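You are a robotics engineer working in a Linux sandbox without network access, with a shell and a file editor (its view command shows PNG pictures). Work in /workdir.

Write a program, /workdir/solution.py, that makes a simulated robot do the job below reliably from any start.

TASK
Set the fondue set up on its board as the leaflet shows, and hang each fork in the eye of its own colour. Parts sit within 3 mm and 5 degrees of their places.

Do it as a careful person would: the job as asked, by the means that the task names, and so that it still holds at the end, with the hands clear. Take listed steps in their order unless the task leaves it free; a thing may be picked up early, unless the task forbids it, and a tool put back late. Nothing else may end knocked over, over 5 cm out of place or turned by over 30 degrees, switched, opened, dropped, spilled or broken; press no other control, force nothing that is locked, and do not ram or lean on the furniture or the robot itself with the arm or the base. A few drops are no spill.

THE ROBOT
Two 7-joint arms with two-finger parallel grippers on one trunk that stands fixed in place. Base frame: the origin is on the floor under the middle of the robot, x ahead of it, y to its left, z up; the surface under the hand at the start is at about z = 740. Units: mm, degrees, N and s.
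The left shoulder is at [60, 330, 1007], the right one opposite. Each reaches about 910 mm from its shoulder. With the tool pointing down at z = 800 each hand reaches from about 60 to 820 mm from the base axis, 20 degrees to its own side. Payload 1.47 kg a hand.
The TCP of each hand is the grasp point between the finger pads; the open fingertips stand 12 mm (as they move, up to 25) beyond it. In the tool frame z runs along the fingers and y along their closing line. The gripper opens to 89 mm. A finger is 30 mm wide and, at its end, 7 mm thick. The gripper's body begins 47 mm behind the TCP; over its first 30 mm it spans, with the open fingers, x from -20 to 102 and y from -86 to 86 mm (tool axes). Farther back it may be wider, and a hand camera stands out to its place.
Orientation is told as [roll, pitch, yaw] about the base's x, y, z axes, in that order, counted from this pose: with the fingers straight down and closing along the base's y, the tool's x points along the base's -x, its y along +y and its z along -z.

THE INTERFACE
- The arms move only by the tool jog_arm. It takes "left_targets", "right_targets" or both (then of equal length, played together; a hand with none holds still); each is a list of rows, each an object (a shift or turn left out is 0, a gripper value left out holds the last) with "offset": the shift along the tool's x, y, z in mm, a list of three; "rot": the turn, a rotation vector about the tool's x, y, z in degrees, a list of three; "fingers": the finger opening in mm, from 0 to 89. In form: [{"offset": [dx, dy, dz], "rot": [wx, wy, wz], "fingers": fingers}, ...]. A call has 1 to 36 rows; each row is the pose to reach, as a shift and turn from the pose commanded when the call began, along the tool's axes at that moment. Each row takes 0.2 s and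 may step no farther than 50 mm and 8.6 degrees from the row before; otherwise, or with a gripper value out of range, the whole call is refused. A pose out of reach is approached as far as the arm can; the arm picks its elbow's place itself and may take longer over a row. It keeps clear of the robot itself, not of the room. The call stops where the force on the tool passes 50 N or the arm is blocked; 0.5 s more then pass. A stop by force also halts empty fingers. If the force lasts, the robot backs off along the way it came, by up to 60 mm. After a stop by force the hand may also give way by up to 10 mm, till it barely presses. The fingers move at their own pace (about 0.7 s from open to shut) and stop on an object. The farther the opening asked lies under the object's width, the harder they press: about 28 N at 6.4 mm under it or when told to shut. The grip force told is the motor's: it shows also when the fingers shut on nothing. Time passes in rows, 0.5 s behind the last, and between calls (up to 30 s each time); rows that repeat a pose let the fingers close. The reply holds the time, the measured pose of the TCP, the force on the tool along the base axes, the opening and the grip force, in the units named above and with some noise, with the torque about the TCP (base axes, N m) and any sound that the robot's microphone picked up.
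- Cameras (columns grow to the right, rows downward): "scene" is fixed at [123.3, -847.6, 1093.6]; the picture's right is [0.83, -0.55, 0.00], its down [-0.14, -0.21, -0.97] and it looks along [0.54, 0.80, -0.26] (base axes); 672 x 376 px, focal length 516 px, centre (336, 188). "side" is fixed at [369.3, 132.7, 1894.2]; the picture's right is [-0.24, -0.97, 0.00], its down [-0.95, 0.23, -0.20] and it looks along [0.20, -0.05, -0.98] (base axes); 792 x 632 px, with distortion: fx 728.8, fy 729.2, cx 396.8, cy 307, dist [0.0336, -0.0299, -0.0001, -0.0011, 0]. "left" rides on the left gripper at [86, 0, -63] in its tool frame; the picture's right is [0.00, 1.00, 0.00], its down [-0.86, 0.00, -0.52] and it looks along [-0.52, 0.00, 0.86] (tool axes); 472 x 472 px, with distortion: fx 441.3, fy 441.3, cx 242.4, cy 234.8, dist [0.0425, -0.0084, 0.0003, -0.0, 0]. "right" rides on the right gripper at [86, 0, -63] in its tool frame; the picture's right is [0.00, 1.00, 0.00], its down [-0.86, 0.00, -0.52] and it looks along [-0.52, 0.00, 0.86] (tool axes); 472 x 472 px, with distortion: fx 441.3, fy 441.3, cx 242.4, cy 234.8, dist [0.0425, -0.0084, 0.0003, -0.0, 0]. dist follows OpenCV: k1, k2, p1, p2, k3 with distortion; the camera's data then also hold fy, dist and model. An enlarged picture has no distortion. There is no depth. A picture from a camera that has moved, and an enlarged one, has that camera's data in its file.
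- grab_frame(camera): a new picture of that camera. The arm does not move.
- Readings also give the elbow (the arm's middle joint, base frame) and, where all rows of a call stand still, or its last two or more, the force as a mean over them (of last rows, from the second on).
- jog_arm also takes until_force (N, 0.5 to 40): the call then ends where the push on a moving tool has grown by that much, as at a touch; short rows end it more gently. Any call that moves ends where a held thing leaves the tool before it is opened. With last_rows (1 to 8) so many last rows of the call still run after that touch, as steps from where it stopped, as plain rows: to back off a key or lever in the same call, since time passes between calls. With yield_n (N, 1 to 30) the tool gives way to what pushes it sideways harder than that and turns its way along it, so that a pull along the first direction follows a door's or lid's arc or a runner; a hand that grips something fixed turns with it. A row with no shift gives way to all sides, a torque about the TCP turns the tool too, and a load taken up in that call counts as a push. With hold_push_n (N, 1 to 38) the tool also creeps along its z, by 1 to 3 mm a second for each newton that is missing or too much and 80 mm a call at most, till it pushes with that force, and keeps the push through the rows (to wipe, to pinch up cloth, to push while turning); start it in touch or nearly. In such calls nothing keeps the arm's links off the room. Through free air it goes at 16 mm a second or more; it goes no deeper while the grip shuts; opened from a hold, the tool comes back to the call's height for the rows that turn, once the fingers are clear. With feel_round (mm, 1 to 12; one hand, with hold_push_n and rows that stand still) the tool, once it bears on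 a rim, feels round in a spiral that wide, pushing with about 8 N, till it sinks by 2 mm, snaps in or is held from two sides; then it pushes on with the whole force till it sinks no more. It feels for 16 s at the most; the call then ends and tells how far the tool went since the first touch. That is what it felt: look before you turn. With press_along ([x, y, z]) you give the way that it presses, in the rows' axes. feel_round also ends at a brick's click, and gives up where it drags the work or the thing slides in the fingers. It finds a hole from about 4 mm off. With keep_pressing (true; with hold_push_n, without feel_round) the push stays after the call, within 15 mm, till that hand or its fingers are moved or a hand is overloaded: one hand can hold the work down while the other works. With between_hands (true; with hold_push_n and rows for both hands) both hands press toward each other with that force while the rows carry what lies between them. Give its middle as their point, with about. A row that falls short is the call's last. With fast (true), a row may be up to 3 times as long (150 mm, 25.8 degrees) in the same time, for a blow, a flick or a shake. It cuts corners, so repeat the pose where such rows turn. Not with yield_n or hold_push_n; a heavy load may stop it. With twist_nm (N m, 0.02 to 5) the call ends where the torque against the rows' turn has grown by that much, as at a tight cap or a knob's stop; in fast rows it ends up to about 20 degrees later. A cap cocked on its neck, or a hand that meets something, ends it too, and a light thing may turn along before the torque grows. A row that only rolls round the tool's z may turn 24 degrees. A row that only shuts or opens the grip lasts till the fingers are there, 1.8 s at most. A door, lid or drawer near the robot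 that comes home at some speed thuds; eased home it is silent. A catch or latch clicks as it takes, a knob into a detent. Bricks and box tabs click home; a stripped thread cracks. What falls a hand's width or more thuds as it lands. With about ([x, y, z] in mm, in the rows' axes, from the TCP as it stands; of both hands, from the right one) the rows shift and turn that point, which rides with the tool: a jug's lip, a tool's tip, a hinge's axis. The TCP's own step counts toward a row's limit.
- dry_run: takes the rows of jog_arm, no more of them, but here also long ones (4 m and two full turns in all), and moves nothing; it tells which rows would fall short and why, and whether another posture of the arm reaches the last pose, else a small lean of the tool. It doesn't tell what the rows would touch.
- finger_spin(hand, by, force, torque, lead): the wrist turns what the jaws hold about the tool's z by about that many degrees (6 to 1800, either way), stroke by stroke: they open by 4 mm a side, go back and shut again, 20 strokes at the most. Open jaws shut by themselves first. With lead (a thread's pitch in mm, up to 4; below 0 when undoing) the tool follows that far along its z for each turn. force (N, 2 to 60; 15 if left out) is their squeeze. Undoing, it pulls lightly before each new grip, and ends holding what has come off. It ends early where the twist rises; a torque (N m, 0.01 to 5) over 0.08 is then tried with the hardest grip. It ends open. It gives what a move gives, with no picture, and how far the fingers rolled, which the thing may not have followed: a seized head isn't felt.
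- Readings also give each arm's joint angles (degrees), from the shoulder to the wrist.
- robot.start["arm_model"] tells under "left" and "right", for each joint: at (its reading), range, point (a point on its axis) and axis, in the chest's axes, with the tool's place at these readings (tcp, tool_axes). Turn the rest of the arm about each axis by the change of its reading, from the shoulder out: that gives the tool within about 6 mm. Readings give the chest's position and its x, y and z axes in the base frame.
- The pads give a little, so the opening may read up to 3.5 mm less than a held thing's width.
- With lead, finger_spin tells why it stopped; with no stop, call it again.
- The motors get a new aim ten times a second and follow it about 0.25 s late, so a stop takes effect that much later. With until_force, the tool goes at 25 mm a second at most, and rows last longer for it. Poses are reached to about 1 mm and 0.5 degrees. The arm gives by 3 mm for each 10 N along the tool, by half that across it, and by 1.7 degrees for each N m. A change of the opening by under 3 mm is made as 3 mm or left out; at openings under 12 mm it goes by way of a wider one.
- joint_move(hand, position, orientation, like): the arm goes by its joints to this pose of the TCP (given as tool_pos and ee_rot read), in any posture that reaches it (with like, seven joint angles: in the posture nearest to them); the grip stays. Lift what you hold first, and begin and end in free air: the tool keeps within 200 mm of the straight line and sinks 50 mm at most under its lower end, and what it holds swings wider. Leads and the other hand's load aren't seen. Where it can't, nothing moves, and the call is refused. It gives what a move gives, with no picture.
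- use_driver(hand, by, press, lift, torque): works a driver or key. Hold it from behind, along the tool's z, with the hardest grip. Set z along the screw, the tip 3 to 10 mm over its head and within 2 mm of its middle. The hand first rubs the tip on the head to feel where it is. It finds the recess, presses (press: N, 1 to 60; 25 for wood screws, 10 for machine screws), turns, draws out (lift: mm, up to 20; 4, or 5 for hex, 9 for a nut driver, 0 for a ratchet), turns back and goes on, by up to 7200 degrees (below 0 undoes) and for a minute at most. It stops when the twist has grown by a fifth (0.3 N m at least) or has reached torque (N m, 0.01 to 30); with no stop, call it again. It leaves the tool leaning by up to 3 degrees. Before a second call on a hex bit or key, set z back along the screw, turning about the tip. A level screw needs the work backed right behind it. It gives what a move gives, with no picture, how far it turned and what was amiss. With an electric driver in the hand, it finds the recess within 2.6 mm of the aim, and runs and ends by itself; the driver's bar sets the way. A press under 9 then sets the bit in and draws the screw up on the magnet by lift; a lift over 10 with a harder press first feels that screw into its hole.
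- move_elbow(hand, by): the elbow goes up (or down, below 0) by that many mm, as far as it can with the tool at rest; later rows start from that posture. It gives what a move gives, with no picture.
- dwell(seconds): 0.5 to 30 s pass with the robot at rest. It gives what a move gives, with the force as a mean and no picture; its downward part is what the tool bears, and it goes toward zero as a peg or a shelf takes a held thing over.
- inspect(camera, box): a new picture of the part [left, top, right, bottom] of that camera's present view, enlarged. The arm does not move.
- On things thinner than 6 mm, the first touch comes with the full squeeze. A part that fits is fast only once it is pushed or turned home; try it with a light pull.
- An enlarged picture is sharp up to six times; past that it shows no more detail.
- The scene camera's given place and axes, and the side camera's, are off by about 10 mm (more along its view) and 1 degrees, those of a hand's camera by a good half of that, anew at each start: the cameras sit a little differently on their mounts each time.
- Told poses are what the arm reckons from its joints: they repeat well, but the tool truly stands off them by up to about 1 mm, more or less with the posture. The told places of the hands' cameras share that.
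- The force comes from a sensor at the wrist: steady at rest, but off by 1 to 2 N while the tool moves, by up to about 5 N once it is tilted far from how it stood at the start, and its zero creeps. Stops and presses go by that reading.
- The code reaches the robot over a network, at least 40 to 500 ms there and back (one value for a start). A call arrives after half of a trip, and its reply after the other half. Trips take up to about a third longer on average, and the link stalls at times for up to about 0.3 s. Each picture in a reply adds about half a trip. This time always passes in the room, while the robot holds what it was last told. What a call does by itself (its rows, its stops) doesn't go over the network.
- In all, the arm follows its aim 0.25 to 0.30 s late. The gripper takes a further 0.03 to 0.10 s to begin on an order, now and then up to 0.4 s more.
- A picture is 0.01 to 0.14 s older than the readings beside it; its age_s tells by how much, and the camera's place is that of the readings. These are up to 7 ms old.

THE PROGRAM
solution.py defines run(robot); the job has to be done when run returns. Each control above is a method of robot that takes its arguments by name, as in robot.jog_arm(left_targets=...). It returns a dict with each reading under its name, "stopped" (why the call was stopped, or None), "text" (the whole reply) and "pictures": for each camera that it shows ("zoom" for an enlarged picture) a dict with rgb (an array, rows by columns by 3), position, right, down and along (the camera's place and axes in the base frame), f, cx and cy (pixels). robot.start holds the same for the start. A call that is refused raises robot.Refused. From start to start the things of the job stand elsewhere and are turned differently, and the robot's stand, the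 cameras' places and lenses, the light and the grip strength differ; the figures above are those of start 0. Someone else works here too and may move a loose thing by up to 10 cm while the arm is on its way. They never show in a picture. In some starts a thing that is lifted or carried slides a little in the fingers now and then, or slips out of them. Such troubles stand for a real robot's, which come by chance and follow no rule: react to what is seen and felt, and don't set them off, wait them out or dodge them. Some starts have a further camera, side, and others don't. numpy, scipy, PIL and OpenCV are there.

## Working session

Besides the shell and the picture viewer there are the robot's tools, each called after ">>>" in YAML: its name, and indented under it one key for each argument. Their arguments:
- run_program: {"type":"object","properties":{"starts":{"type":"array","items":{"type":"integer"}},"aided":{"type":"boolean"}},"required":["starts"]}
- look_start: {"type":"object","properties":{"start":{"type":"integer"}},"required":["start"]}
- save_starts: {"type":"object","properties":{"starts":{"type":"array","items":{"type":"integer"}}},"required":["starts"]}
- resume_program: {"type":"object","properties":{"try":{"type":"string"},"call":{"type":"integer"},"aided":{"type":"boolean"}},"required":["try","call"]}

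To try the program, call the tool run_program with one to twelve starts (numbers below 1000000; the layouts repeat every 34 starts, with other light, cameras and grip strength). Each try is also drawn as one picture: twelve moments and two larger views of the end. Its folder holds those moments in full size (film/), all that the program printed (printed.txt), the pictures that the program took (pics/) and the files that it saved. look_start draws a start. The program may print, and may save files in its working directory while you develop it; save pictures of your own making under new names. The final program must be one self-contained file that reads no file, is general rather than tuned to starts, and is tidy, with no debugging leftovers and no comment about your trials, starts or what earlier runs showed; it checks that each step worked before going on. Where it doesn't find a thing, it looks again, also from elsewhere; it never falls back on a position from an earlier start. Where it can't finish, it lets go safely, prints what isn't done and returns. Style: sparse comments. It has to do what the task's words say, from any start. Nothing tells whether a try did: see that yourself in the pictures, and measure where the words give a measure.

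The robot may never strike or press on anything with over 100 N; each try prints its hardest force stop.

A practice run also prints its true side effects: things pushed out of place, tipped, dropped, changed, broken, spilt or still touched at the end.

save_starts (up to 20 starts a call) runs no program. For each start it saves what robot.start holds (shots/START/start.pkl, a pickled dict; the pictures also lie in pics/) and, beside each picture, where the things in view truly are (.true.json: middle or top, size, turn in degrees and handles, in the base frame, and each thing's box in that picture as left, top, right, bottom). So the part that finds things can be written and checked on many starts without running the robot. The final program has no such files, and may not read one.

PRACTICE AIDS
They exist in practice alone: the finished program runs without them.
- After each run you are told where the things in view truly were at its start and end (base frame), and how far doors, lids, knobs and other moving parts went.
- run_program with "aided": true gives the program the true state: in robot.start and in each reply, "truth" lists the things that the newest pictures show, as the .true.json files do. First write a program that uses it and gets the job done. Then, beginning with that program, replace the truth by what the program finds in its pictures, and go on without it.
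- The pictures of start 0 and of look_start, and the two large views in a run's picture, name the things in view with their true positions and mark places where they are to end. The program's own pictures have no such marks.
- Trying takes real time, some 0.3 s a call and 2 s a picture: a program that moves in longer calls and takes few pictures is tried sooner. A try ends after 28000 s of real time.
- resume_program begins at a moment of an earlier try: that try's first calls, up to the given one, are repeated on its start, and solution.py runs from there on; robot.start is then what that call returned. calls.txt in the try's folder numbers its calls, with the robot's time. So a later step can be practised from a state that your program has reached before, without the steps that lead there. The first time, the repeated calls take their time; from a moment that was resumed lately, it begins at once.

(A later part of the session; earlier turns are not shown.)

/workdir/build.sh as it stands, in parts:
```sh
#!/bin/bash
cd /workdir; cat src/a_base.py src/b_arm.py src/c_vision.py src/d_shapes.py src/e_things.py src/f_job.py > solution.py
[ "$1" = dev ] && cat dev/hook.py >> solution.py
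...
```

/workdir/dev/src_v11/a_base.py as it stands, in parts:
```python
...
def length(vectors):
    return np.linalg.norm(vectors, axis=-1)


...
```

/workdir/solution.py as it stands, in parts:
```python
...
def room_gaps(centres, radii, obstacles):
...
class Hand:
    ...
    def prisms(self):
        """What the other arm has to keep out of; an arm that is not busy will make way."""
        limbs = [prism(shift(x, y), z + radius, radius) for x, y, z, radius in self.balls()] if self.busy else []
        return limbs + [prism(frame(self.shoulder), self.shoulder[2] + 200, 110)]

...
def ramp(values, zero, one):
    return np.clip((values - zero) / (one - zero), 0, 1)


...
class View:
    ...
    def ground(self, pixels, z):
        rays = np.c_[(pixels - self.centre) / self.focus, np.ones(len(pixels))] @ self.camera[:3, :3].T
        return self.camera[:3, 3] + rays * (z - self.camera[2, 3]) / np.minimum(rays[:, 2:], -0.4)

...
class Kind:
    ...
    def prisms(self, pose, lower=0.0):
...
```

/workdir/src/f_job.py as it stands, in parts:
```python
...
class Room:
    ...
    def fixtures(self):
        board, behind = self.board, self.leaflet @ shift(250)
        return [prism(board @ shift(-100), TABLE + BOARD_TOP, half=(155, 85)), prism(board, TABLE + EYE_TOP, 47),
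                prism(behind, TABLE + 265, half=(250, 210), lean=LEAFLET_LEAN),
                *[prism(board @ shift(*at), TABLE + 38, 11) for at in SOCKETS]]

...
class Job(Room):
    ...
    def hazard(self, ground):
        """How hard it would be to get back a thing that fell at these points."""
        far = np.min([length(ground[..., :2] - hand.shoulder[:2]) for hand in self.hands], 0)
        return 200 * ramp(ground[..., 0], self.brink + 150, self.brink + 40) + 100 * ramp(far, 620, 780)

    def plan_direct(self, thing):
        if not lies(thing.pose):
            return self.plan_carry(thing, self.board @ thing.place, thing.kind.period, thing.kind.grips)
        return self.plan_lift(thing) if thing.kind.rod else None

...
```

```bash
cd /workdir; cat src/e_things.py; cat dev/q6.py; cat dev/t7.py; cat dev/hook.py
```

```text
# ---------------------------------------------------------------- grips and things

LYING = turn("y", -90)


@dataclass(eq=False)
class Grip:
    cost: float
    pose: np.ndarray  # of the tool, in the thing's frame
    width: float  # between the pads
    opening: float  # that clears the thing
    rough: bool = False  # the thing turns as it likes between the closing pads, so the width is a guess

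    def clears(self, pose):
        """Whether the fingers are above the table when the thing has this pose."""
        tips = [(x, 0, fingertip(self.width)) for x in (15, -15)]
        return apply(pose @ self.pose, tips)[:, 2].min() > TABLE + 0.6


def pinch(bearing, tilt, low, top, width):
    """The tool's pose across a part's z axis; the pads bear on it between the heights low and top."""
    angle = np.radians(tilt)
    back = np.clip(0.4 * (top - low) / np.tan(max(angle, 0.01)), 7, 15 * np.cos(angle))
    return turn("z", bearing) @ shift(-back, 0, low) @ pointing(0, tilt) @ shift(15, 0, -fingertip(width))


def round_grips(low, top, width, opening, tilts):
    return [Grip(0.35 * tilt, pinch(bearing, tilt, low, top, width), width, opening)
            for bearing in range(-180, 180, 15) for tilt in tilts]


def ring_grips():
    depths = [(0, -9, 0), (4, -9, 12), (9, -9, 24), (8, 0.8, 0)]
    return [Grip(cost, turn("z", lug + angle) @ shift(46.2) @ pinch(bearing, tilt, low, 7, 15), 14.5, 27)
            for lug in (90, 210, 330) for angle in (45, 60, 75) for bearing in (90, -90) for cost, low, tilt in depths]


def pot_grips():
    """Grips on the rim. They cost more where the camera looks away from the pot, and on the side of the fork tree."""
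    rim = shift(63.5, 0, 68) @ turn("y", 10)
    return [Grip(0.45 * abs(tilt - 12) + 0.03 * abs(angle) + 8 * (angle * bearing > 7200) + 7 * (angle < -30),
                 turn("z", 180 + angle) @ rim @ pinch(bearing, tilt, -24 - tilt / 5, 0, 6), 7.5, 26)
            for angle in range(-135, 136, 15) for bearing in (90, -90) for tilt in (0, 15, 30)]


def end_grips(height, width, opening, depths, tilts):
    """Grips on a rod that lies with its x axis up; the camera looks along it, past its upper end."""
    return [Grip(abs(tilt - tilts[0]) + 2 * (depths[0] - depth),
                 shift(-depth, 0, height) @ pointing(180, tilt) @ shift(-15, 0, -fingertip(width)), width, opening)
            for tilt in tilts for depth in depths]


def cross_grips(heights, width, opening, depths):
    """Grips from above on a lying rod."""
    return [Grip(0.3 * tilt + 3 * i + 2 * (depths[0] - depth),
                 shift(z=height) @ inverse(LYING) @ pinch(bearing, tilt, -depth, 6, width), width, opening)
            for i, height in enumerate(heights) for depth in depths for bearing in (0, 180) for tilt in (0, 15, 30, 45)]


def lengthwise_grips():
    """Grips on the two ends of a lying leg, for when it has rolled against something or out of easy reach."""
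    rises = [(tilt, back, back * np.tan(np.radians(tilt))) for tilt in (0, 8, 14, 20, 28, 38, 50, 58)
             for back in range(0, 28, 3) if back < 30 * np.cos(np.radians(tilt)) - 1]
    return [Grip(6 + 0.1 * tilt + 0.6 * rise ** 2 + 0.3 * abs(back - 15) * (tilt < 10) + 8 * (back == 0),
                 shift(z=40) @ inverse(LYING) @ turn("z", side) @ shift(-back, 0, -5) @ pointing(0, tilt)
                 @ shift(15, 0, -fingertip(80)), 80, 89)
            for side in (90, -90) for tilt, back, rise in rises if rise < 6.2]


def waist_grips(height, width):
    """Grips on a round part that lies over; they close on its level diameter, about which it is then righted."""
    return [Grip(0.4 * abs(aside) + 1.5 * (8 - depth),
                 shift(z=height) @ pointing(bearing, tilt) @ shift(aside, 0, depth - fingertip(width)),
                 width, width + 16)
            for bearing in (0, 180) for tilt in range(-180, 180, 10) for depth in (8, 4) for aside in (0, 9, -9)]


def rests(shape, height=0.0, pose=np.eye(4)):
    """(pose at x = y = 0, looks) on the table and on the board."""
    raised = replace(shape, paint=[("ground" if colour == "table" else colour, patch) for colour, patch in shape.paint])
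    return [(shift(z=TABLE + height) @ pose, shape), (shift(z=TABLE + BOARD_TOP + height) @ pose, raised)]


def tipped_rests(shape, colours, radius, centre, heights):
    """The rests of a round part that lies over, from its centre's height at each lean. Its sides mirror the table."""
    found = []
    for lean, height in heights.items():
        pose = turn("y", -lean) @ shift(z=-centre)
        inner, outer = (apply(inverse(pose), discs(0, r, count=12)) for r in (0.5 * radius, 1.3 * radius + 8))
        paint = [(colour, inner) for colour in colours] + [("table", outer)]
        found += rests(replace(shape, paint=paint, reach=radius * (lean < 180), contrast=0.62), height, pose)
    return found


@dataclass
class Rod:
    """What more there is to a long thing, which is stood up in the hand if it lies."""

    tail: Shape  # tells one end from the other
    end_grips: list


@dataclass(eq=False)
class Kind:
    shape: Shape
    radius: float
    extent: tuple  # along its z axis
    centre: float  # the height on its axis about which it is sought
    engage: float  # how deep it goes into its place
    grips: list  # while it stands
    rests: list  # the ways in which it may lie; the first is how it is laid out
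    lying_grips: list = ()  # families of grips in which it can be moved while it lies over
    weight: float = 0.5
    period: float = 0.0  # the turn that brings it into the same place again; 0 if any will do
    sure: float = 0.67  # edges that agree as well as this are its own
    rod: Rod = None

    @property
    def hangs(self):
        return self.extent[0] < 0

    @property
    def sweep(self):
        return 126 if self.shape is POT else self.radius

    def depth(self, pose):
        """How far it reaches below its origin."""
        return self.radius * np.sin(np.radians(lean_of(pose))) - min(np.multiply(self.extent, pose[2, 2]))

    def unrolled(self, pose):
        """The pose in the turn about its own axis that the grips reckon with, if that turn does not show."""
        if self.period or lean_of(pose) < 8:
            return pose
        return unrolled(pose) if lean_of(pose) < 172 else pose @ turn("z", yaw_of(pose))

    def middle(self, pose):
        return apply(pose, [(30 * (self.shape is POT), 0, self.centre)])[0]

    def viewpoint(self, pose, tool):
        view = viewpoint(self.middle(pose), tool, 200 + self.sweep * 0.8)
        return at_height(view, max(view[2, 3], TABLE + 170, tool[2, 3] + 60))

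    def axis(self, pose, count):
        return apply(pose, np.outer(np.linspace(*self.extent, count), (0, 0, 1)))

    def rough_grips(self, pose):
        """Families of grips that take a lying thing askew."""
        def family(points, bearings, width, opening):
            floor, yaw = pose[2, 3] - self.depth(pose), yaw_of(pose)
            return [Grip(0.3 * tilt, inverse(pose) @ standing(x, y, floor, yaw) @ pinch(bearing, tilt, 1.5, 12, width),
                         width, opening, True)
                    for x, y, _ in points for bearing in bearings for tilt in (0, 12, 24, 36, 48, 58)]

        if not self.rod:
            span = np.hypot(2 * self.radius, self.extent[1])
            return [family([self.middle(pose)], range(-180, 180, 15), 0.7 * span, min(span + 12, 89))]
        points = apply(pose, [(0, 0, self.centre + along) for along in (-24, -8, 8, 24)])
        return [family(points, (skew, -skew, 180 + skew, 180 - skew), 12, 22 + 0.8 * skew) for skew in (0, 15, 30, 45)]

    def balls(self, pose):
        return np.c_[self.axis(pose, 7), np.full(7, self.radius + 8)]

    def prisms(self, pose, lower=0.0):
        a, b = self.axis(pose, 2)
        top = max(a[2], b[2]) + self.radius * np.sin(np.radians(lean_of(pose))) - lower
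        prisms = [rod(a, b, self.radius, top)]
        if self.shape is POT:
            prisms.append(rod(*apply(pose, [(75, 0, 58), (115, 0, 58)]), 12, top + lower))
        return prisms


@dataclass(eq=False)
class Thing:
    name: str
    kind: Kind
    place: np.ndarray  # in the board's frame
    pose: np.ndarray = None  # while it is loose and in sight
    looks: Shape = None  # as it lies there
    sits: np.ndarray = None  # in the board's frame, once it is in place
    holder: list = field(default_factory=list)
    misses: list = field(default_factory=list)  # (hand, pose of its grip) of the tries that came to nothing
    blanks: list = field(default_factory=list)  # poses at which it was seen, and then could not be taken
    placings: int = 0

    def fits(self, pose, board):
        distance, angle = apart(turned_like(board @ self.place, pose, self.kind.period), pose)
        return distance < 2.6 and angle < (2.5 if self.placings < 3 else 4)

    def settle(self, pose, board):
        """Records that it sits in its place, if this pose is near enough to that."""
        if self.fits(pose, board):
            self.sits = inverse(board) @ pose
        return self.sits is not None


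def fondue_set(board):
    """The things in the leaflet's order; of like things, the far ones come first."""
    def far_first(at):
        return -apply(board, [(*at, 0)])[0, :2] @ (1, 0.5)

    def stove(z, yaw=0):
        return standing(STOVE_X, 0, z, yaw)

    def fork(shape):
        ends = end_grips(29.5, 12.5, 22, (10.8, 8, 5.3, 4), (60, 64, 56, 68, 52))
        grips = [replace(grip, pose=turn("z", yaw) @ grip.pose) for yaw in range(0, 360, 15) for grip in ends[::4]]
        shaft = [replace(grip, cost=grip.cost + 15) for grip in cross_grips((-60, -85, -110), 3.6, 14, (5.3, 4))]
        return Kind(shape, 6.5, (-150, 35), 0, 115, grips, rests(shape, RACK, LYING)[:1] + rests(shape, 6.5, LYING),
                    [cross_grips((-15, -28, 5, 22), 12.5, 22, (8, 5.3, 4)), shaft], sure=0.6, rod=Rod(SHAFT, ends))

    wood, steel = ["not table", "wood"], ["not ground"]
    bowl = Kind(BOWL, 29, (0, 26), 18, 6, round_grips(9, 25, 57.5, 74, (0, 12, 24, 36)),
                rests(BOWL) + tipped_rests(BOWL, wood, 29, 18, {90: 29, 180: 8}), [waist_grips(13, 57.5)])
    tin = Kind(TIN, 23.5, (0, 32), 22, 23, round_grips(24.5, 31.5, 46.5, 62, (0, 10, 20, 30)),
               rests(TIN) + tipped_rests(TIN, steel, 23.5, 22, {90: 23.5, 180: 10}), [waist_grips(16, 46.5)])
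    cover = Kind(COVER, 29, (0, 14), 10, 10, round_grips(2.5, 13, 57.5, 74, (0, 12, 24, 33)),
                 rests(COVER) + tipped_rests(COVER, wood, 29, 10, {90: 29, 180: 4}), [waist_grips(5.5, 57.5)])
    snuffer = Kind(SNUFFER, 19, (0, 24), 11, 6, round_grips(12, 23, 15.5, 32, (0, 12, 24, 36, 46)),
                   rests(SNUFFER) + tipped_rests(SNUFFER, steel, 19, 11, {129: 13.1, 180: 13}),
                   [waist_grips(7.5, 37.5)])
    leg = Kind(LEG, 6, (0, 80), 35, 18, round_grips(46, 70, 11.5, 28, (12, 24, 36, 48, 57)),
               rests(LEG_IN_BLOCK, 5)[:1] + rests(LEG_LYING, 6, LYING @ shift(z=-35)) + rests(LEG),
               [cross_grips((35, 20, 55), 11.5, 28, (4.8, 3.5)), lengthwise_grips()],
               sure=0.48, rod=Rod(PIN, end_grips(62, 11.5, 28, (4.8, 3.5), (52, 48, 56, 60, 44))))
    ring = Kind(RING, 74, (0, 8), 6, 10, ring_grips(), rests(RING, 12)[:1] + rests(RING), weight=1, period=120)
    pot = Kind(POT, 66, (0, 69), 48, 10, pot_grips(), rests(POT), weight=4.5, period=360)
    guard = Kind(GUARD, 68, (0, 26), 18, 10, round_grips(13.5, 25, 78.5, 89, (0, 10, 20, 30)), rests(GUARD), weight=1)
    forks = {colour: fork(fork_shape(colour)) for colour in EYES}
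    return [Thing("burner bowl", bowl, stove(20)), Thing("fuel tin", tin, stove(24)),
            Thing("burner cover", cover, stove(46)), Thing("snuffer", snuffer, stove(54)),
            *[Thing(f"leg {i + 1}", leg, shift(*at, 20)) for i, at in enumerate(sorted(SOCKETS, key=far_first))],
            Thing("stove ring", ring, stove(90)), Thing("pot", pot, stove(90, -90)),
            Thing("splash guard", guard, stove(149)),
            *[Thing(f"{colour} fork", forks[colour], shift(*EYES[colour], EYE_TOP + 35))
              for colour in sorted(EYES, key=lambda colour: far_first(EYES[colour]))]]
from mapp import *
ims=[]
for i in eval(sys.argv[1]):
    J=make(i); W=[]
    for t in J.things:
        if t.name in('snuffer','leg 1','leg 2','leg 3'):
            p=J.plan_direct(t)
            if t.name=='snuffer': im=draw(J,t,'L%d'%i)
            if p: W.append(np.array([w[:3,3] for w in p.choice[1]]))
        t.pose=None; t.sits=t.place
    for w,c in zip(W,[(0,0,255),(0,170,0),(255,0,0),(200,0,200)]):
        px=np.c_[(650-w[:,1])/2.5,(1000-w[:,0])/2.5].astype(np.int32); cv2.polylines(im,[px],False,c,1,cv2.LINE_AA); cv2.putText(im,'%d'%(w[:,2].max()-TABLE),(430,20+15*[k is w for k in W].index(True)),0,.45,c,1)
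    ims.append(im)
mont(ims,3)
from vt import *
from kin1 import layout
from w1 import tname
import pickle
class Rb: pass
def make(i):
    r=Rb(); r.start=pickle.load(open(f'/workdir/shots/{i}/start.pkl','rb')); J=Job(r); D=layout(i); J.board=tpose(D['fondue board'][0]); J.things=fondue_set(J.board); J.surveyed=True
    # leaflet from the fixed cameras
    vs=[]
    for c in ('side','scene'):
        if c in r.start['pictures']:
            h=FH('x'); h.gap=89; p=r.start['pictures'][c]; R=np.transpose([p[k] for k in('right','down','along')]); h.pose=frame(p['position'],Rotation.from_matrix(R).as_matrix())@inverse(CAMERA)
            v=View(p,h); v.maps[h.mount.tobytes()]=np.full((400,400),1e4,np.float32); u=v.project(apply(J.board,[(x,y,0) for x in range(-350,200,20) for y in(-130,-150,-170,-200)])); m=np.median(sample(v.rgb,u),0); h.balance=np.float32(np.array([.86,1,.72])*m[1]/m); vs.append(v)
    J.find_leaflet(vs[:1])
    F={c:tpose(D[c+' fondue fork'][0]) for c in EYES if c+' fondue fork' in D}; F['purple']=between(F['red'],F['green'],[.5])[0]
    legs=[tpose(t) for t in D['stove leg']]
    J.surveyed=False
    J.brink=BR.get(i,282)
    for t in J.things:
        t.looks=t.kind.rests[0][1]
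        t.pose=F[t.name.split()[0]] if 'fork' in t.name else legs.pop() if 'leg' in t.name else tpose(D[tname(t.name)][0])
        if 'ring' in t.name: t.holder=[prism(t.pose,TABLE+12,half=(58,19))]
        else: J.note(t,t.pose,t.looks,[])
    J.surveyed=True
    return J
BR={}
if __name__=='__main__':
  for i in eval(sys.argv[1]):
    J=make(i); out=[]; t0=time.time()
    for t in J.things:
        k=t.kind; n=t.name.split()[0 if k.hangs else -1][:3]
        p=J.plan_direct(t)
        if p is None:
            try:
                p=J.plan_stopover(t); t.pose=p.choice[2]; n+='(STOP %s%.0f)'%(p.hand.name[0],p.margin); p=J.plan_direct(t)
            except Setback: n+='(NOSTOP)'
        if lies(t.pose):
            q=p and J.plan_stand(p.hand,t,p.choice[0])
            out.append(n+(':NONE' if p is None else ':%s%.0f,%.0f'%(p.hand.name[0],p.margin,q.margin)))
        else:
            out.append(n+(':NONE' if p is None else ':%s%.0f/%.0f'%(p.hand.name[0],180-lean_of(p.choice[0].pose),p.margin)))
        t.pose=None; t.sits=t.place
    print(i,' '.join(out),'%.0fs'%(time.time()-t0),flush=True)


# ---- dev logging
import pickle as _pk, time as _time, traceback as _tb
np.set_printoptions(precision=1,suppress=True,linewidth=190)
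class _Log:
    def __init__(s, r): s.r=r; s.start=r.start; s.Refused=r.Refused; s.log=[]; s.last=dict(r.start); s.truth=r.start.get('truth') or []; s.tag='survey'; s.n=0; s.hand='left'; s.p0=0; s.f=open('out.txt','w')
    def say(s,*a,loud=False):
        t=' '.join(str(x) for x in a); print('[%d %.0fs]'%(s.n,s.last['time_s']),t,file=s.f,flush=True)
        if loud: print('[%d]'%s.n,t[:150])
    def __getattr__(s, n):
        def f(**k):
            s.n+=1
            o=getattr(s.r,n)(**k)
            s.last.update({a:b for a,b in o.items() if a not in('pictures','truth')})
            if o.get('truth') is not None: s.truth=o['truth']
            for c,p in (o.get('pictures') or {}).items():
                s.log.append(dict(tag=s.tag,call=s.n,hand=k.get('camera'),pic={a:b for a,b in p.items() if a!='rgb'},read={a:b for a,b in s.last.items() if a not in('pictures','truth','text','arm_model')},truth=o.get('truth'),extra=dict(EXTRA)))
            if o.get('stopped') and 'changed by as much' not in o['stopped']: s.say('   [stopped]',o['stopped'][:75] if 'left the tool' not in o['stopped'] else 'left the tool','moved',(np.array(o[s.hand+'_tool_pos'])-s.p0).round(),'gap',o[s.hand+'_finger_gap'],loud=True)
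            t=o.get('text') or ''
            if 'sound' in t or 'hear' in t: s.say('   [sound]',[l for l in t.split('\n') if 'sound' in l or 'hear' in l])
            return o
        return f
EXTRA={}; _R=None; _S=[]; _J=None
_TN={'snuffer':'burner snuffer','pot':'fondue pot'}
def _tp(t):
    c=np.array(t['centre']); z=t['foot_top_z'][0]; n=t['name']
    if n=='stove ring': return standing(c[0],c[1],c[2]-4,t['yaw'])@shift(0,-9.7)
    if n=='fondue pot': return standing(c[0],c[1],z,t['yaw']-90)@shift(-30)
    if 'fork' in n: return shift(*c) if t['foot_top_z'][1]-z>100 else standing(*c,t['yaw']+90)@shift(-57.5)
    if 'board' in n: return standing(c[0],c[1],z,t['yaw'])@shift(100)
    return standing(c[0],c[1],z,0)
def _err(name,pose):
    n=_TN.get(name,'stove leg' if 'leg' in name else name.replace(' fork',' fondue fork')); T=[_tp(t) for t in _R.truth if t['name']==n]
    if not T or pose is None: return ''
    T=min(T,key=lambda T:offset(T,pose)); return 'err%s'%(pose-T)[:3,3]
_track=track
def track(*a,**k): s=_track(*a,**k); _S.append(s); return s
def _sc(): t=' '.join('%.2f/%.2f'%(s.edges,s.paint) for s in _S[-6:]); _S.clear(); return t
def _wrap(cls,name,after=None,before=None):
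    old=getattr(cls,name)
    def f(self,*a,**k):
        if before: before(self,*a,**k)
        try: r=old(self,*a,**k)
        except Setback as e:
            if not hasattr(e,'told'): e.told=1; _R.say('  SETBACK',_R.tag,'in',name+':',str(e)[:45] if 'left the tool' not in str(e) else 'slip',_sc(),loud=True)
            raise
        if after: after(self,r,*a,**k)
        return r
    setattr(cls,name,f)
def _tag(t,**ex): _R.tag=t; EXTRA.clear(); EXTRA.update(ex,mounts={h.name:(h.mount,h.balance) for h in _J.hands},board=_J.board,leaflet=_J.leaflet,things={t.name:(t.pose,t.sits) for t in _J.things})
def _nm(t): return t.name.replace(' ','_')
_wrap(Room,'calibrate',lambda s,r,h:_R.say('mount',h.name,as_six(h.mount),_err('fondue board',s.board),_sc()),lambda s,h:_tag('board'))
_wrap(Room,'find_board',lambda s,r,v:_R.say('board found',s.board[:3,3],'%.1f'%yaw_of(s.board),_err('fondue board',s.board),_sc()))
_wrap(Room,'survey',lambda s,r:_R.say('brink','[np.float64(%.1f)'%s.brink,'leaflet',s.leaflet[:2,3],'missing',[t.name for t in s.things if t.pose is None],_sc()[:0]))
_wrap(Room,'find',lambda s,r,t,h:_R.say('  found',t.name,_rel(s,t),_err(t.name,s.pose_of(t)),_sc()[:0],loud=t.sits is None),lambda s,t,h:_tag('find '+_nm(t)))
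_wrap(Room,'confirm',lambda s,r,v,t,sp:_R.say('  confirm',_sc(),_err(t.name,t.pose)))
_wrap(Room,'verify',lambda s,r,v,t,p:_R.say('  verify',t.name,r,_sc(),t.sits is not None and (t.sits-t.place)[:3,3],_err(t.name,s.pose_of(t)),loud=False))
def _rel(s,t):
    p=s.pose_of(t)
    if p is None: return ''
    return '%s rel %s lean %.1f yaw %.1f'%('sits' if t.sits is not None else 'loose',(inverse(s.board@t.place)@p)[:3,3],lean_of(p),wrap(yaw_of(p)-yaw_of(s.board@t.place),t.kind.period or 360))
_wrap(Room,'examine',lambda s,r,t,g,e=():(_R.say('  examine',t.name,len(g),t.kind.middle(g[0][0]).round(),r and 'e%.2f p%.2f lean %.0f %s'%(r.seen.edges,r.seen.paint,lean_of(r.seen.pose),_err(t.name,r.seen.pose)),_sc()[:0]),_tag('find '+_nm(t))),lambda s,t,g,e=():_tag('examine '+_nm(t),pose=g[0][0],n_earlier=len(e)))
_wrap(Job,'pick',lambda s,r,p,t:(_R.say('  picked gap',p.hand.gap,'force',_R.last[p.hand.name+'_finger_force']),setattr(_R,'hand',p.hand.name),setattr(_R,'p0',p.hand.pose[:3,3])),lambda s,p,t:(_tag('look '+_nm(t),grip=p.choice[0].pose),_R.say(t.name,p.hand.name,'tilt %.0f margin %.0f'%(180-lean_of(t.pose@p.choice[0].pose),p.margin))))
_wrap(Job,'sight',lambda s,r,h,t,held,b=None:_R.say('  sight',_sc(),'held moved',as_six(inverse(held)@r[0]),'SLID' if length(as_six(inverse(held)@r[0]))>4 else '','board',(r[1]@t.place-s.board@t.place)[:2,3],'%.1f'%wrap(yaw_of(r[1])-yaw_of(s.board)),_err('fondue board',r[1])),lambda s,h,t,held,b=None:_tag(('sight ' if b is None else 'hover ')+_nm(t),held=held))
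_judge=judge; _LJ=[None]
def judge(*a,**k): _LJ[0]=_judge(*a,**k); return _LJ[0]
def _wit(s,r,h,t,held):
    P=h.pose@r[0]; T=[x for x in _R.truth if x['name']=='fondue pot']; B=[x for x in _R.truth if x['name']=='fondue board']; e=''
    if T and B: e='err rel board %s tilt %s/%.1f yaw %.1f'%(apply(inverse(_tp(B[0])),[T[0]['centre']])[0]-apply(inverse(s.board)@P,[(30,0,34.5)])[0],T[0]['tilt'],lean_of(P),wrap(T[0]['yaw']-B[0]['yaw']-90-yaw_of(P)+yaw_of(s.board)))
    _R.say('  witness moved',as_six(inverse(held)@r[0]),e,_sc(),loud=True)
_wrap(Job,'witness',_wit,lambda s,h,t,held:_tag('witness '+_nm(t),pose=h.pose@held,balls=h.balls()))
_wrap(Job,'lower',lambda s,r,h,k,tool:_R.say('  lower' if r<6 else '  lower %s HIGH'%_R.tag,'%.1f'%r,_R.last[h.name+'_contact_force'],loud=r>=6))
_wrap(Job,'let_go',None,lambda s,h,t,p:_tag('after '+_nm(t),pose=p))
_wrap(Job,'set_down',lambda s,r,h,t,p,held:_R.say('  set down',t.name,p[:3,3],'lean %.0f'%lean_of(p),loud=True))
for _n in ('transfer','deliver','withdraw','refind_board'): _wrap(Job,_n)
_tr=trails
def trails(v,k,held):
    _R.log[-1]['tag']='trail'; _R.log[-1]['extra']=dict(EXTRA,held=held)
    r=_tr(v,k,held); p=_S[-1].pose; _R.say('  trails',r,'lean %.1f low %.0f'%(lean_of(p),p[2,3]-k.depth(p)-TABLE),_sc(),loud=r); return r
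PRESET=0; UPTO=99
_fs=fondue_set
def fondue_set(b):
    T=_fs(b)
    for t in T[:PRESET]: t.sits=t.place
    return T[:UPTO]
_id=Room.identify
def _idn(s,v):
    keep=s.things; pre=[t for t in keep if t.sits is not None]
    for t in pre: t.pose=s.board@t.sits
    _id(s,v)
Room.identify=_idn
ONLY=range(5); FAKE=False
_fit=Job.fit
Job.fit=lambda s,t:_fit(s,t) if s.things.index(t) in ONLY else None
_wrap(Room,'find_slat',lambda s,r,v,n,sp:_R.say('  slat',r[:2,3],'%.0f'%yaw_of(r),loud=True))
_wrap(Job,'put_slat_back',lambda s,r:_R.say('  put back',r,s.slat[:2,3],'%.0f'%yaw_of(s.slat),loud=True),lambda s:_tag('slat'))
if FAKE:
    _n=[0]; _tr2=trails; _pb=Job.put_slat_back
    def trails(v,k,held):
        _n[0]+=1; return _tr2(v,k,held) or _n[0]==1+int(_J.board[0,3])%2
    def _pb2(s):
        s.slat=shift(50,55)@s.slat@turn('z',65); return _pb(s)
    Job.put_slat_back=_pb2
AGAIN={}
_fits=Thing.fits
Thing.fits=lambda s,p,b:_fits(s,p,b) and s.placings>=AGAIN.get(s.name,0)
_loc=locate
def locate(v,looks,*a):
    if looks is POT_BODY: _R.say('  BLIND',loud=True)
    return _loc(v,looks,*a)
ALWAYS=False
if ALWAYS:
    _v=Room.verify
    def _vv(s,v,t,p):
        _v(s,v,t,p); t.sits=None; return False
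    Room.verify=_vv
DROP={'snuffer':1,'leg 1':2}; RACKDROP=True; CAP=330
_carry=Job.carry; _CUR=[None]; _RNG=[None]
def _cy(s,hand,kind,held,way):
    t=_CUR[0]
    if DROP.get(t.name,0)>0 and len(way)==9 and offset(way[-1],s.board@t.place)<5:
        if _RNG[0] is None: _RNG[0]=np.random.default_rng(int(abs(_R.start['left_tool_pos'][0]*10+s.board[0,3]*1000)))
        DROP[t.name]-=1; d=np.r_[0,np.cumsum(length(np.diff(way[:,:3,3],axis=0)))]
        u=np.interp(_RNG[0].uniform(0.1,0.93)*d[-1],d,np.arange(9)); k=int(u)
        if RACKDROP and t.name=='snuffer':
            us=np.arange(0,7.9,.1); pts=np.array([between(way[int(x)],way[int(x)+1],[x%1])[0][:3,3]*(1,1,0) for x in us])
            g=room_gaps(pts,0,[p for o in s.things if o.kind.hangs for p in o.holder]); ok=us[g<=0]
            if len(ok): u=max(0,_RNG[0].choice(ok)-.2); k=int(u); _R.say('over rack',loud=True)
        P=between(way[k],way[k+1],[u-k])[0]
        hand.move(*way[:k+1]@inverse(held),P@inverse(held),pace=25)
        v=inverse(hand.aim)[:3,:3]@unit(way[k+1][:3,3]-way[k][:3,3])
        hand.call('jog_arm',**{hand.name+'_targets':[{'offset':(v*a).tolist(),'fingers':min(89,hand.gap+12)} for a in(14,28,28,28)]}); hand.aim=hand.pose
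        hand.fingers(0); _R.say('DROP',t.name,P[:3,3].round(),'rel',(inverse(s.board)@P)[:2,3].round(),loud=True)
        raise Setback('forced drop')
    return _carry(s,hand,kind,held,way)
Job.carry=_cy
_fit2=Job.fit
class Cap(Exception): pass
_ex2=Room.examine
def _ex(s,t,*a):
    if len(_CUR)>1 and _R.n-_CUR[1]>CAP: raise Cap()
    return _ex2(s,t,*a)
Room.examine=_ex
def _ft(s,t):
    _CUR[0]=t; _CUR[1:]=[_R.n]
    try: r=_fit2(s,t)
    except Cap: r='cap'
    if r: _R.say('FAILED',t.name,r,loud=True)
    return None
Job.fit=_ft
_wrap(Job,'plan_rescue',lambda s,r,t:_R.say('  RESCUE',r and (r.choice[0].rough,r.choice[0].opening,r.hand.name),loud=True))
if DROP: Job.put_slat_back=lambda s:True
_init=Job.__init__
def _i(s,r):
    global _J; _init(s,r); _J=s
Job.__init__=_i
_run=run
def run(robot):
    global _R; _R=_Log(robot)
    try: _run(_R)
    finally:
        import resource; _pk.dump(_R.log,open('log.pkl','wb')); print('rss',resource.getrusage(0).ru_maxrss//1000,'time %.0f'%_R.last['time_s'])
```

```bash
cd /workdir; cp dev/final_v11.py solution.py; python - <<'E'
import re
p='src/f_job.py'; s=open(p).read()
old='''        return 200 * ramp(ground[..., 0], self.brink + 150, self.brink + 40) + 100 * ramp(far, 620, 780)
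'''
new='''        racked = [prism for thing in self.things if thing.kind.hangs and thing.pose is not None
                  for prism in thing.holder + thing.kind.prisms(thing.pose)]
        among_forks = ramp(room_gaps(ground, 0, racked), 45, 20) if racked else 0
        return 200 * ramp(ground[..., 0], self.brink + 150, self.brink + 40) + 100 * (ramp(far, 620, 780) + among_forks)
'''
assert old in s; open(p,'w').write(s.replace(old,new))
E
grep -n "def room_gaps" -A22 src/*.py; grep -n "def ramp" -A4 src/*.py; cat dev/mapp.py; head -20 dev/vt.py; nproc
```

```text
src/b_arm.py:39:def room_gaps(centres, radii, obstacles):
src/b_arm.py-40-    x, y, z = np.moveaxis(centres.astype(np.float32), -1, 0)
src/b_arm.py-41-    gaps = np.full(x.shape, 500, np.float32)
src/b_arm.py-42-    for cx, cy, yaw, half_x, half_y, radius, top, lean in np.float32(obstacles):
src/b_arm.py-43-        c, s, dx, dy = np.cos(yaw), np.sin(yaw), x - cx, y - cy
src/b_arm.py-44-        u = np.abs(c * dx + s * dy - lean * (np.clip(z, TABLE, top) - TABLE)) - half_x
src/b_arm.py-45-        v = np.abs(c * dy - s * dx) - half_y
src/b_arm.py-46-        side = np.hypot(np.maximum(u, 0), np.maximum(v, 0)) - radius
src/b_arm.py-47-        gaps = np.minimum(gaps, np.hypot(np.maximum(side, 0), np.maximum(z - top, 0)))
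src/b_arm.py-48-    return gaps - radii
src/b_arm.py-49-
src/b_arm.py-50-
src/b_arm.py-51-def tool_gap(poses, opening, obstacles):
src/b_arm.py-52-    """Clearance of the gripper. The fingers are meant to come near things, and so count less."""
src/b_arm.py-53-    balls = tool_balls(opening)
src/b_arm.py-54-    centres = apply(poses, balls[:, :3])
src/b_arm.py-55-    gaps = room_gaps(centres, balls[:, 3], obstacles)
src/b_arm.py-56-    body = np.minimum(gaps, centres[..., 2] - balls[:, 3] - TABLE)[..., FINGER_BALLS:]
src/b_arm.py-57-    return np.minimum(4 * gaps[..., :FINGER_BALLS].min(-1), 1.5 * body.min(-1))
src/b_arm.py-58-
src/b_arm.py-59-
src/b_arm.py-60-def segment_gaps(points, a, b):
src/b_arm.py-61-    along = np.clip(((points - a) * (b - a)).sum(-1) / ((b - a) ** 2).sum(-1), 0, 1)
src/c_vision.py:8:def ramp(values, zero, one):
src/c_vision.py-9-    return np.clip((values - zero) / (one - zero), 0, 1)
src/c_vision.py-10-
src/c_vision.py-11-
src/c_vision.py-12-def sample(image, pixels, mode=cv2.INTER_LINEAR):
from mc1 import *
def draw(J,t,title='',extra=()):
    xs,ys=np.arange(1000,250,-2.5),np.arange(650,-650,-2.5); G=np.stack(np.meshgrid(xs,ys,indexing='ij'),-1)
    im=np.full(G.shape[:2]+(3,),255,np.uint8); obs=J.obstacles(but=t)
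    for z,c in ((0,200),(24,160),(60,110),(130,40)): im[room_gaps(np.dstack([G,np.full(G.shape[:2],TABLE+z)]),0,obs)<=0]=c
    px=lambda p:(int((650-p[1])/2.5),int((1000-p[0])/2.5))
    for P,c in [(t.pose,(0,0,255))]+[(e,(0,160,0)) for e in extra]:
        a,b=t.kind.axis(P,2); cv2.line(im,px(a),px(b),c,max(2,int(t.kind.radius/1.25))); cv2.circle(im,px(b),2,(255,0,0),-1)
    cv2.putText(im,title,(3,12),0,.45,(0,0,255),1); return im
if __name__=='__main__':
    ims=[]
    for part,n in eval(sys.argv[1]):
        i,name,P,j,on=pickle.load(open('mc%s.pkl'%part,'rb'))[n]
        J,t=state(i,name); t.pose=t.kind.unrolled(P)
        ims.append(draw(J,t,'%s/%s L%d %s'%(part,n,i,name),J.free_spots(t,lean_of(P),P)))
    mont(ims,3)
import sys,time; sys.path[:0]=['/workdir/dev']
from lg import *
exec(''.join(open('/workdir/src/'+f).read() for f in ('a_base.py','b_arm.py','c_vision.py','d_shapes.py','e_things.py','f_job.py')))
np.set_printoptions(precision=2,suppress=True,linewidth=190)
class FH:
    def __init__(s,n): s.name=n; s.mount=np.eye(4); s.balance=np.ones(3,np.float32)
def views(run,want=None):
    L=load(run); H={n:FH(n) for n in('left','right')}; V=[]
    for l in L:
        if want and not any(w in l['tag'] for w in want): continue
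        h=H[l['hand']]; r=l['read']; h.gap=r[h.name+'_finger_gap']; h.pose=frame(r[h.name+'_tool_pos'])
        v=View(l['pic'],h); v.tag=l['tag']; v.l=l; V.append(v)
    return V,H
FORK={c:fork_shape(c) for c in EYES}
SH={'fondue board':BOARD,'burner bowl':BOWL,'fuel tin':TIN,'burner cover':COVER,'burner snuffer':SNUFFER,'stove leg':LEG,'stove ring':RING,'fondue pot':POT,'splash guard':GUARD,**{c+' fondue fork':FORK[c] for c in EYES}}
NM=dict(bowl='burner bowl',tin='fuel tin',cover='burner cover',snuffer='burner snuffer',leg='stove leg',ring='stove ring',pot='fondue pot',guard='splash guard',**{c:c+' fondue fork' for c in EYES})
LIE=turn('y',-90); OLDFORK=shift(-57.5)@LIE
def tpose(t):
    c=np.array(t['centre']); z=t['foot_top_z'][0]; n=t['name']
    if n=='stove ring': return standing(c[0],c[1],c[2]-4,t['yaw'])@shift(0,-9.7)
2
```

```bash
cd /workdir/dev; time python q6.py "[0,6,9,14,20,29,3,11,17]"
```

```text
real	0m35.957s
user	0m35.543s
sys	0m0.275s
```

View /workdir/dev/m.png

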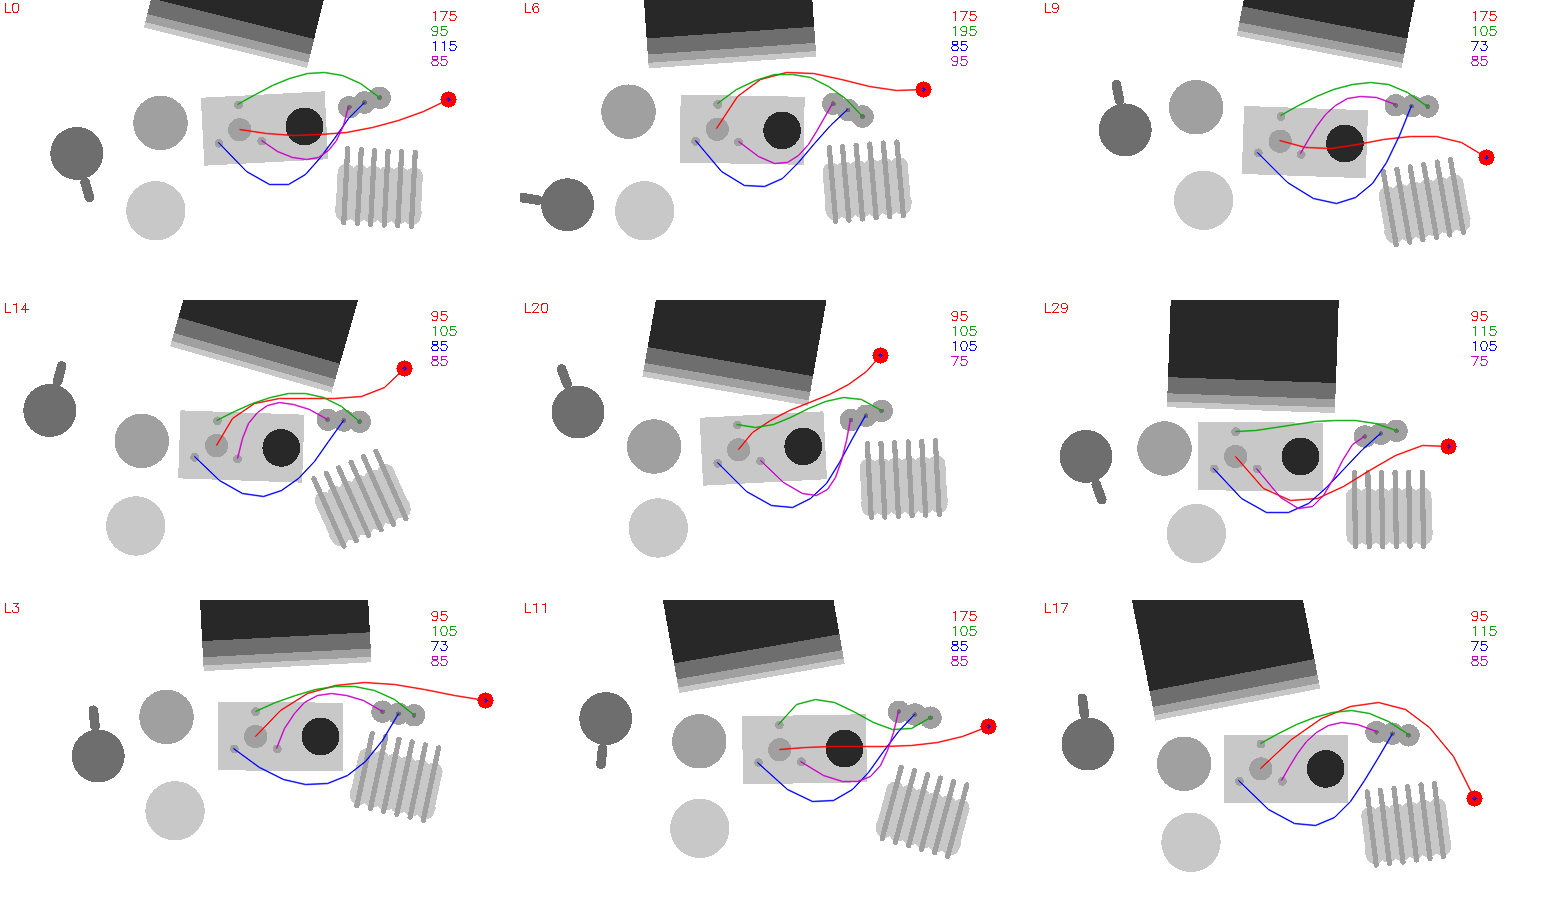

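```bash
cd /workdir; python - <<'E'
p='src/f_job.py'; s=open(p).read()
a=s.index('        racked = [prism'); b=s.index('    def plan_direct')
new='''        racked = [prism for thing in self.things if thing.kind.hangs and thing.pose is not None
                  for prism in thing.holder + thing.kind.prisms(thing.pose)]
        return (200 * ramp(ground[..., 0], self.brink + 150, self.brink + 40) + 100 * ramp(far, 620, 780)
                + 100 * ramp(room_gaps(ground, 0, self.fixtures()[1:2] + racked), 45, 20)
                + 200 * (length(ground[..., :2] - self.board[:2, 3]) < 65))

'''
open(p,'w').write(s[:a]+new+s[b:])
E
cd dev; time python q6.py "[0,6,9,14,20,29,3,11,17]"
```

```text
real	0m33.817s
user	0m33.800s
sys	0m0.237s
```

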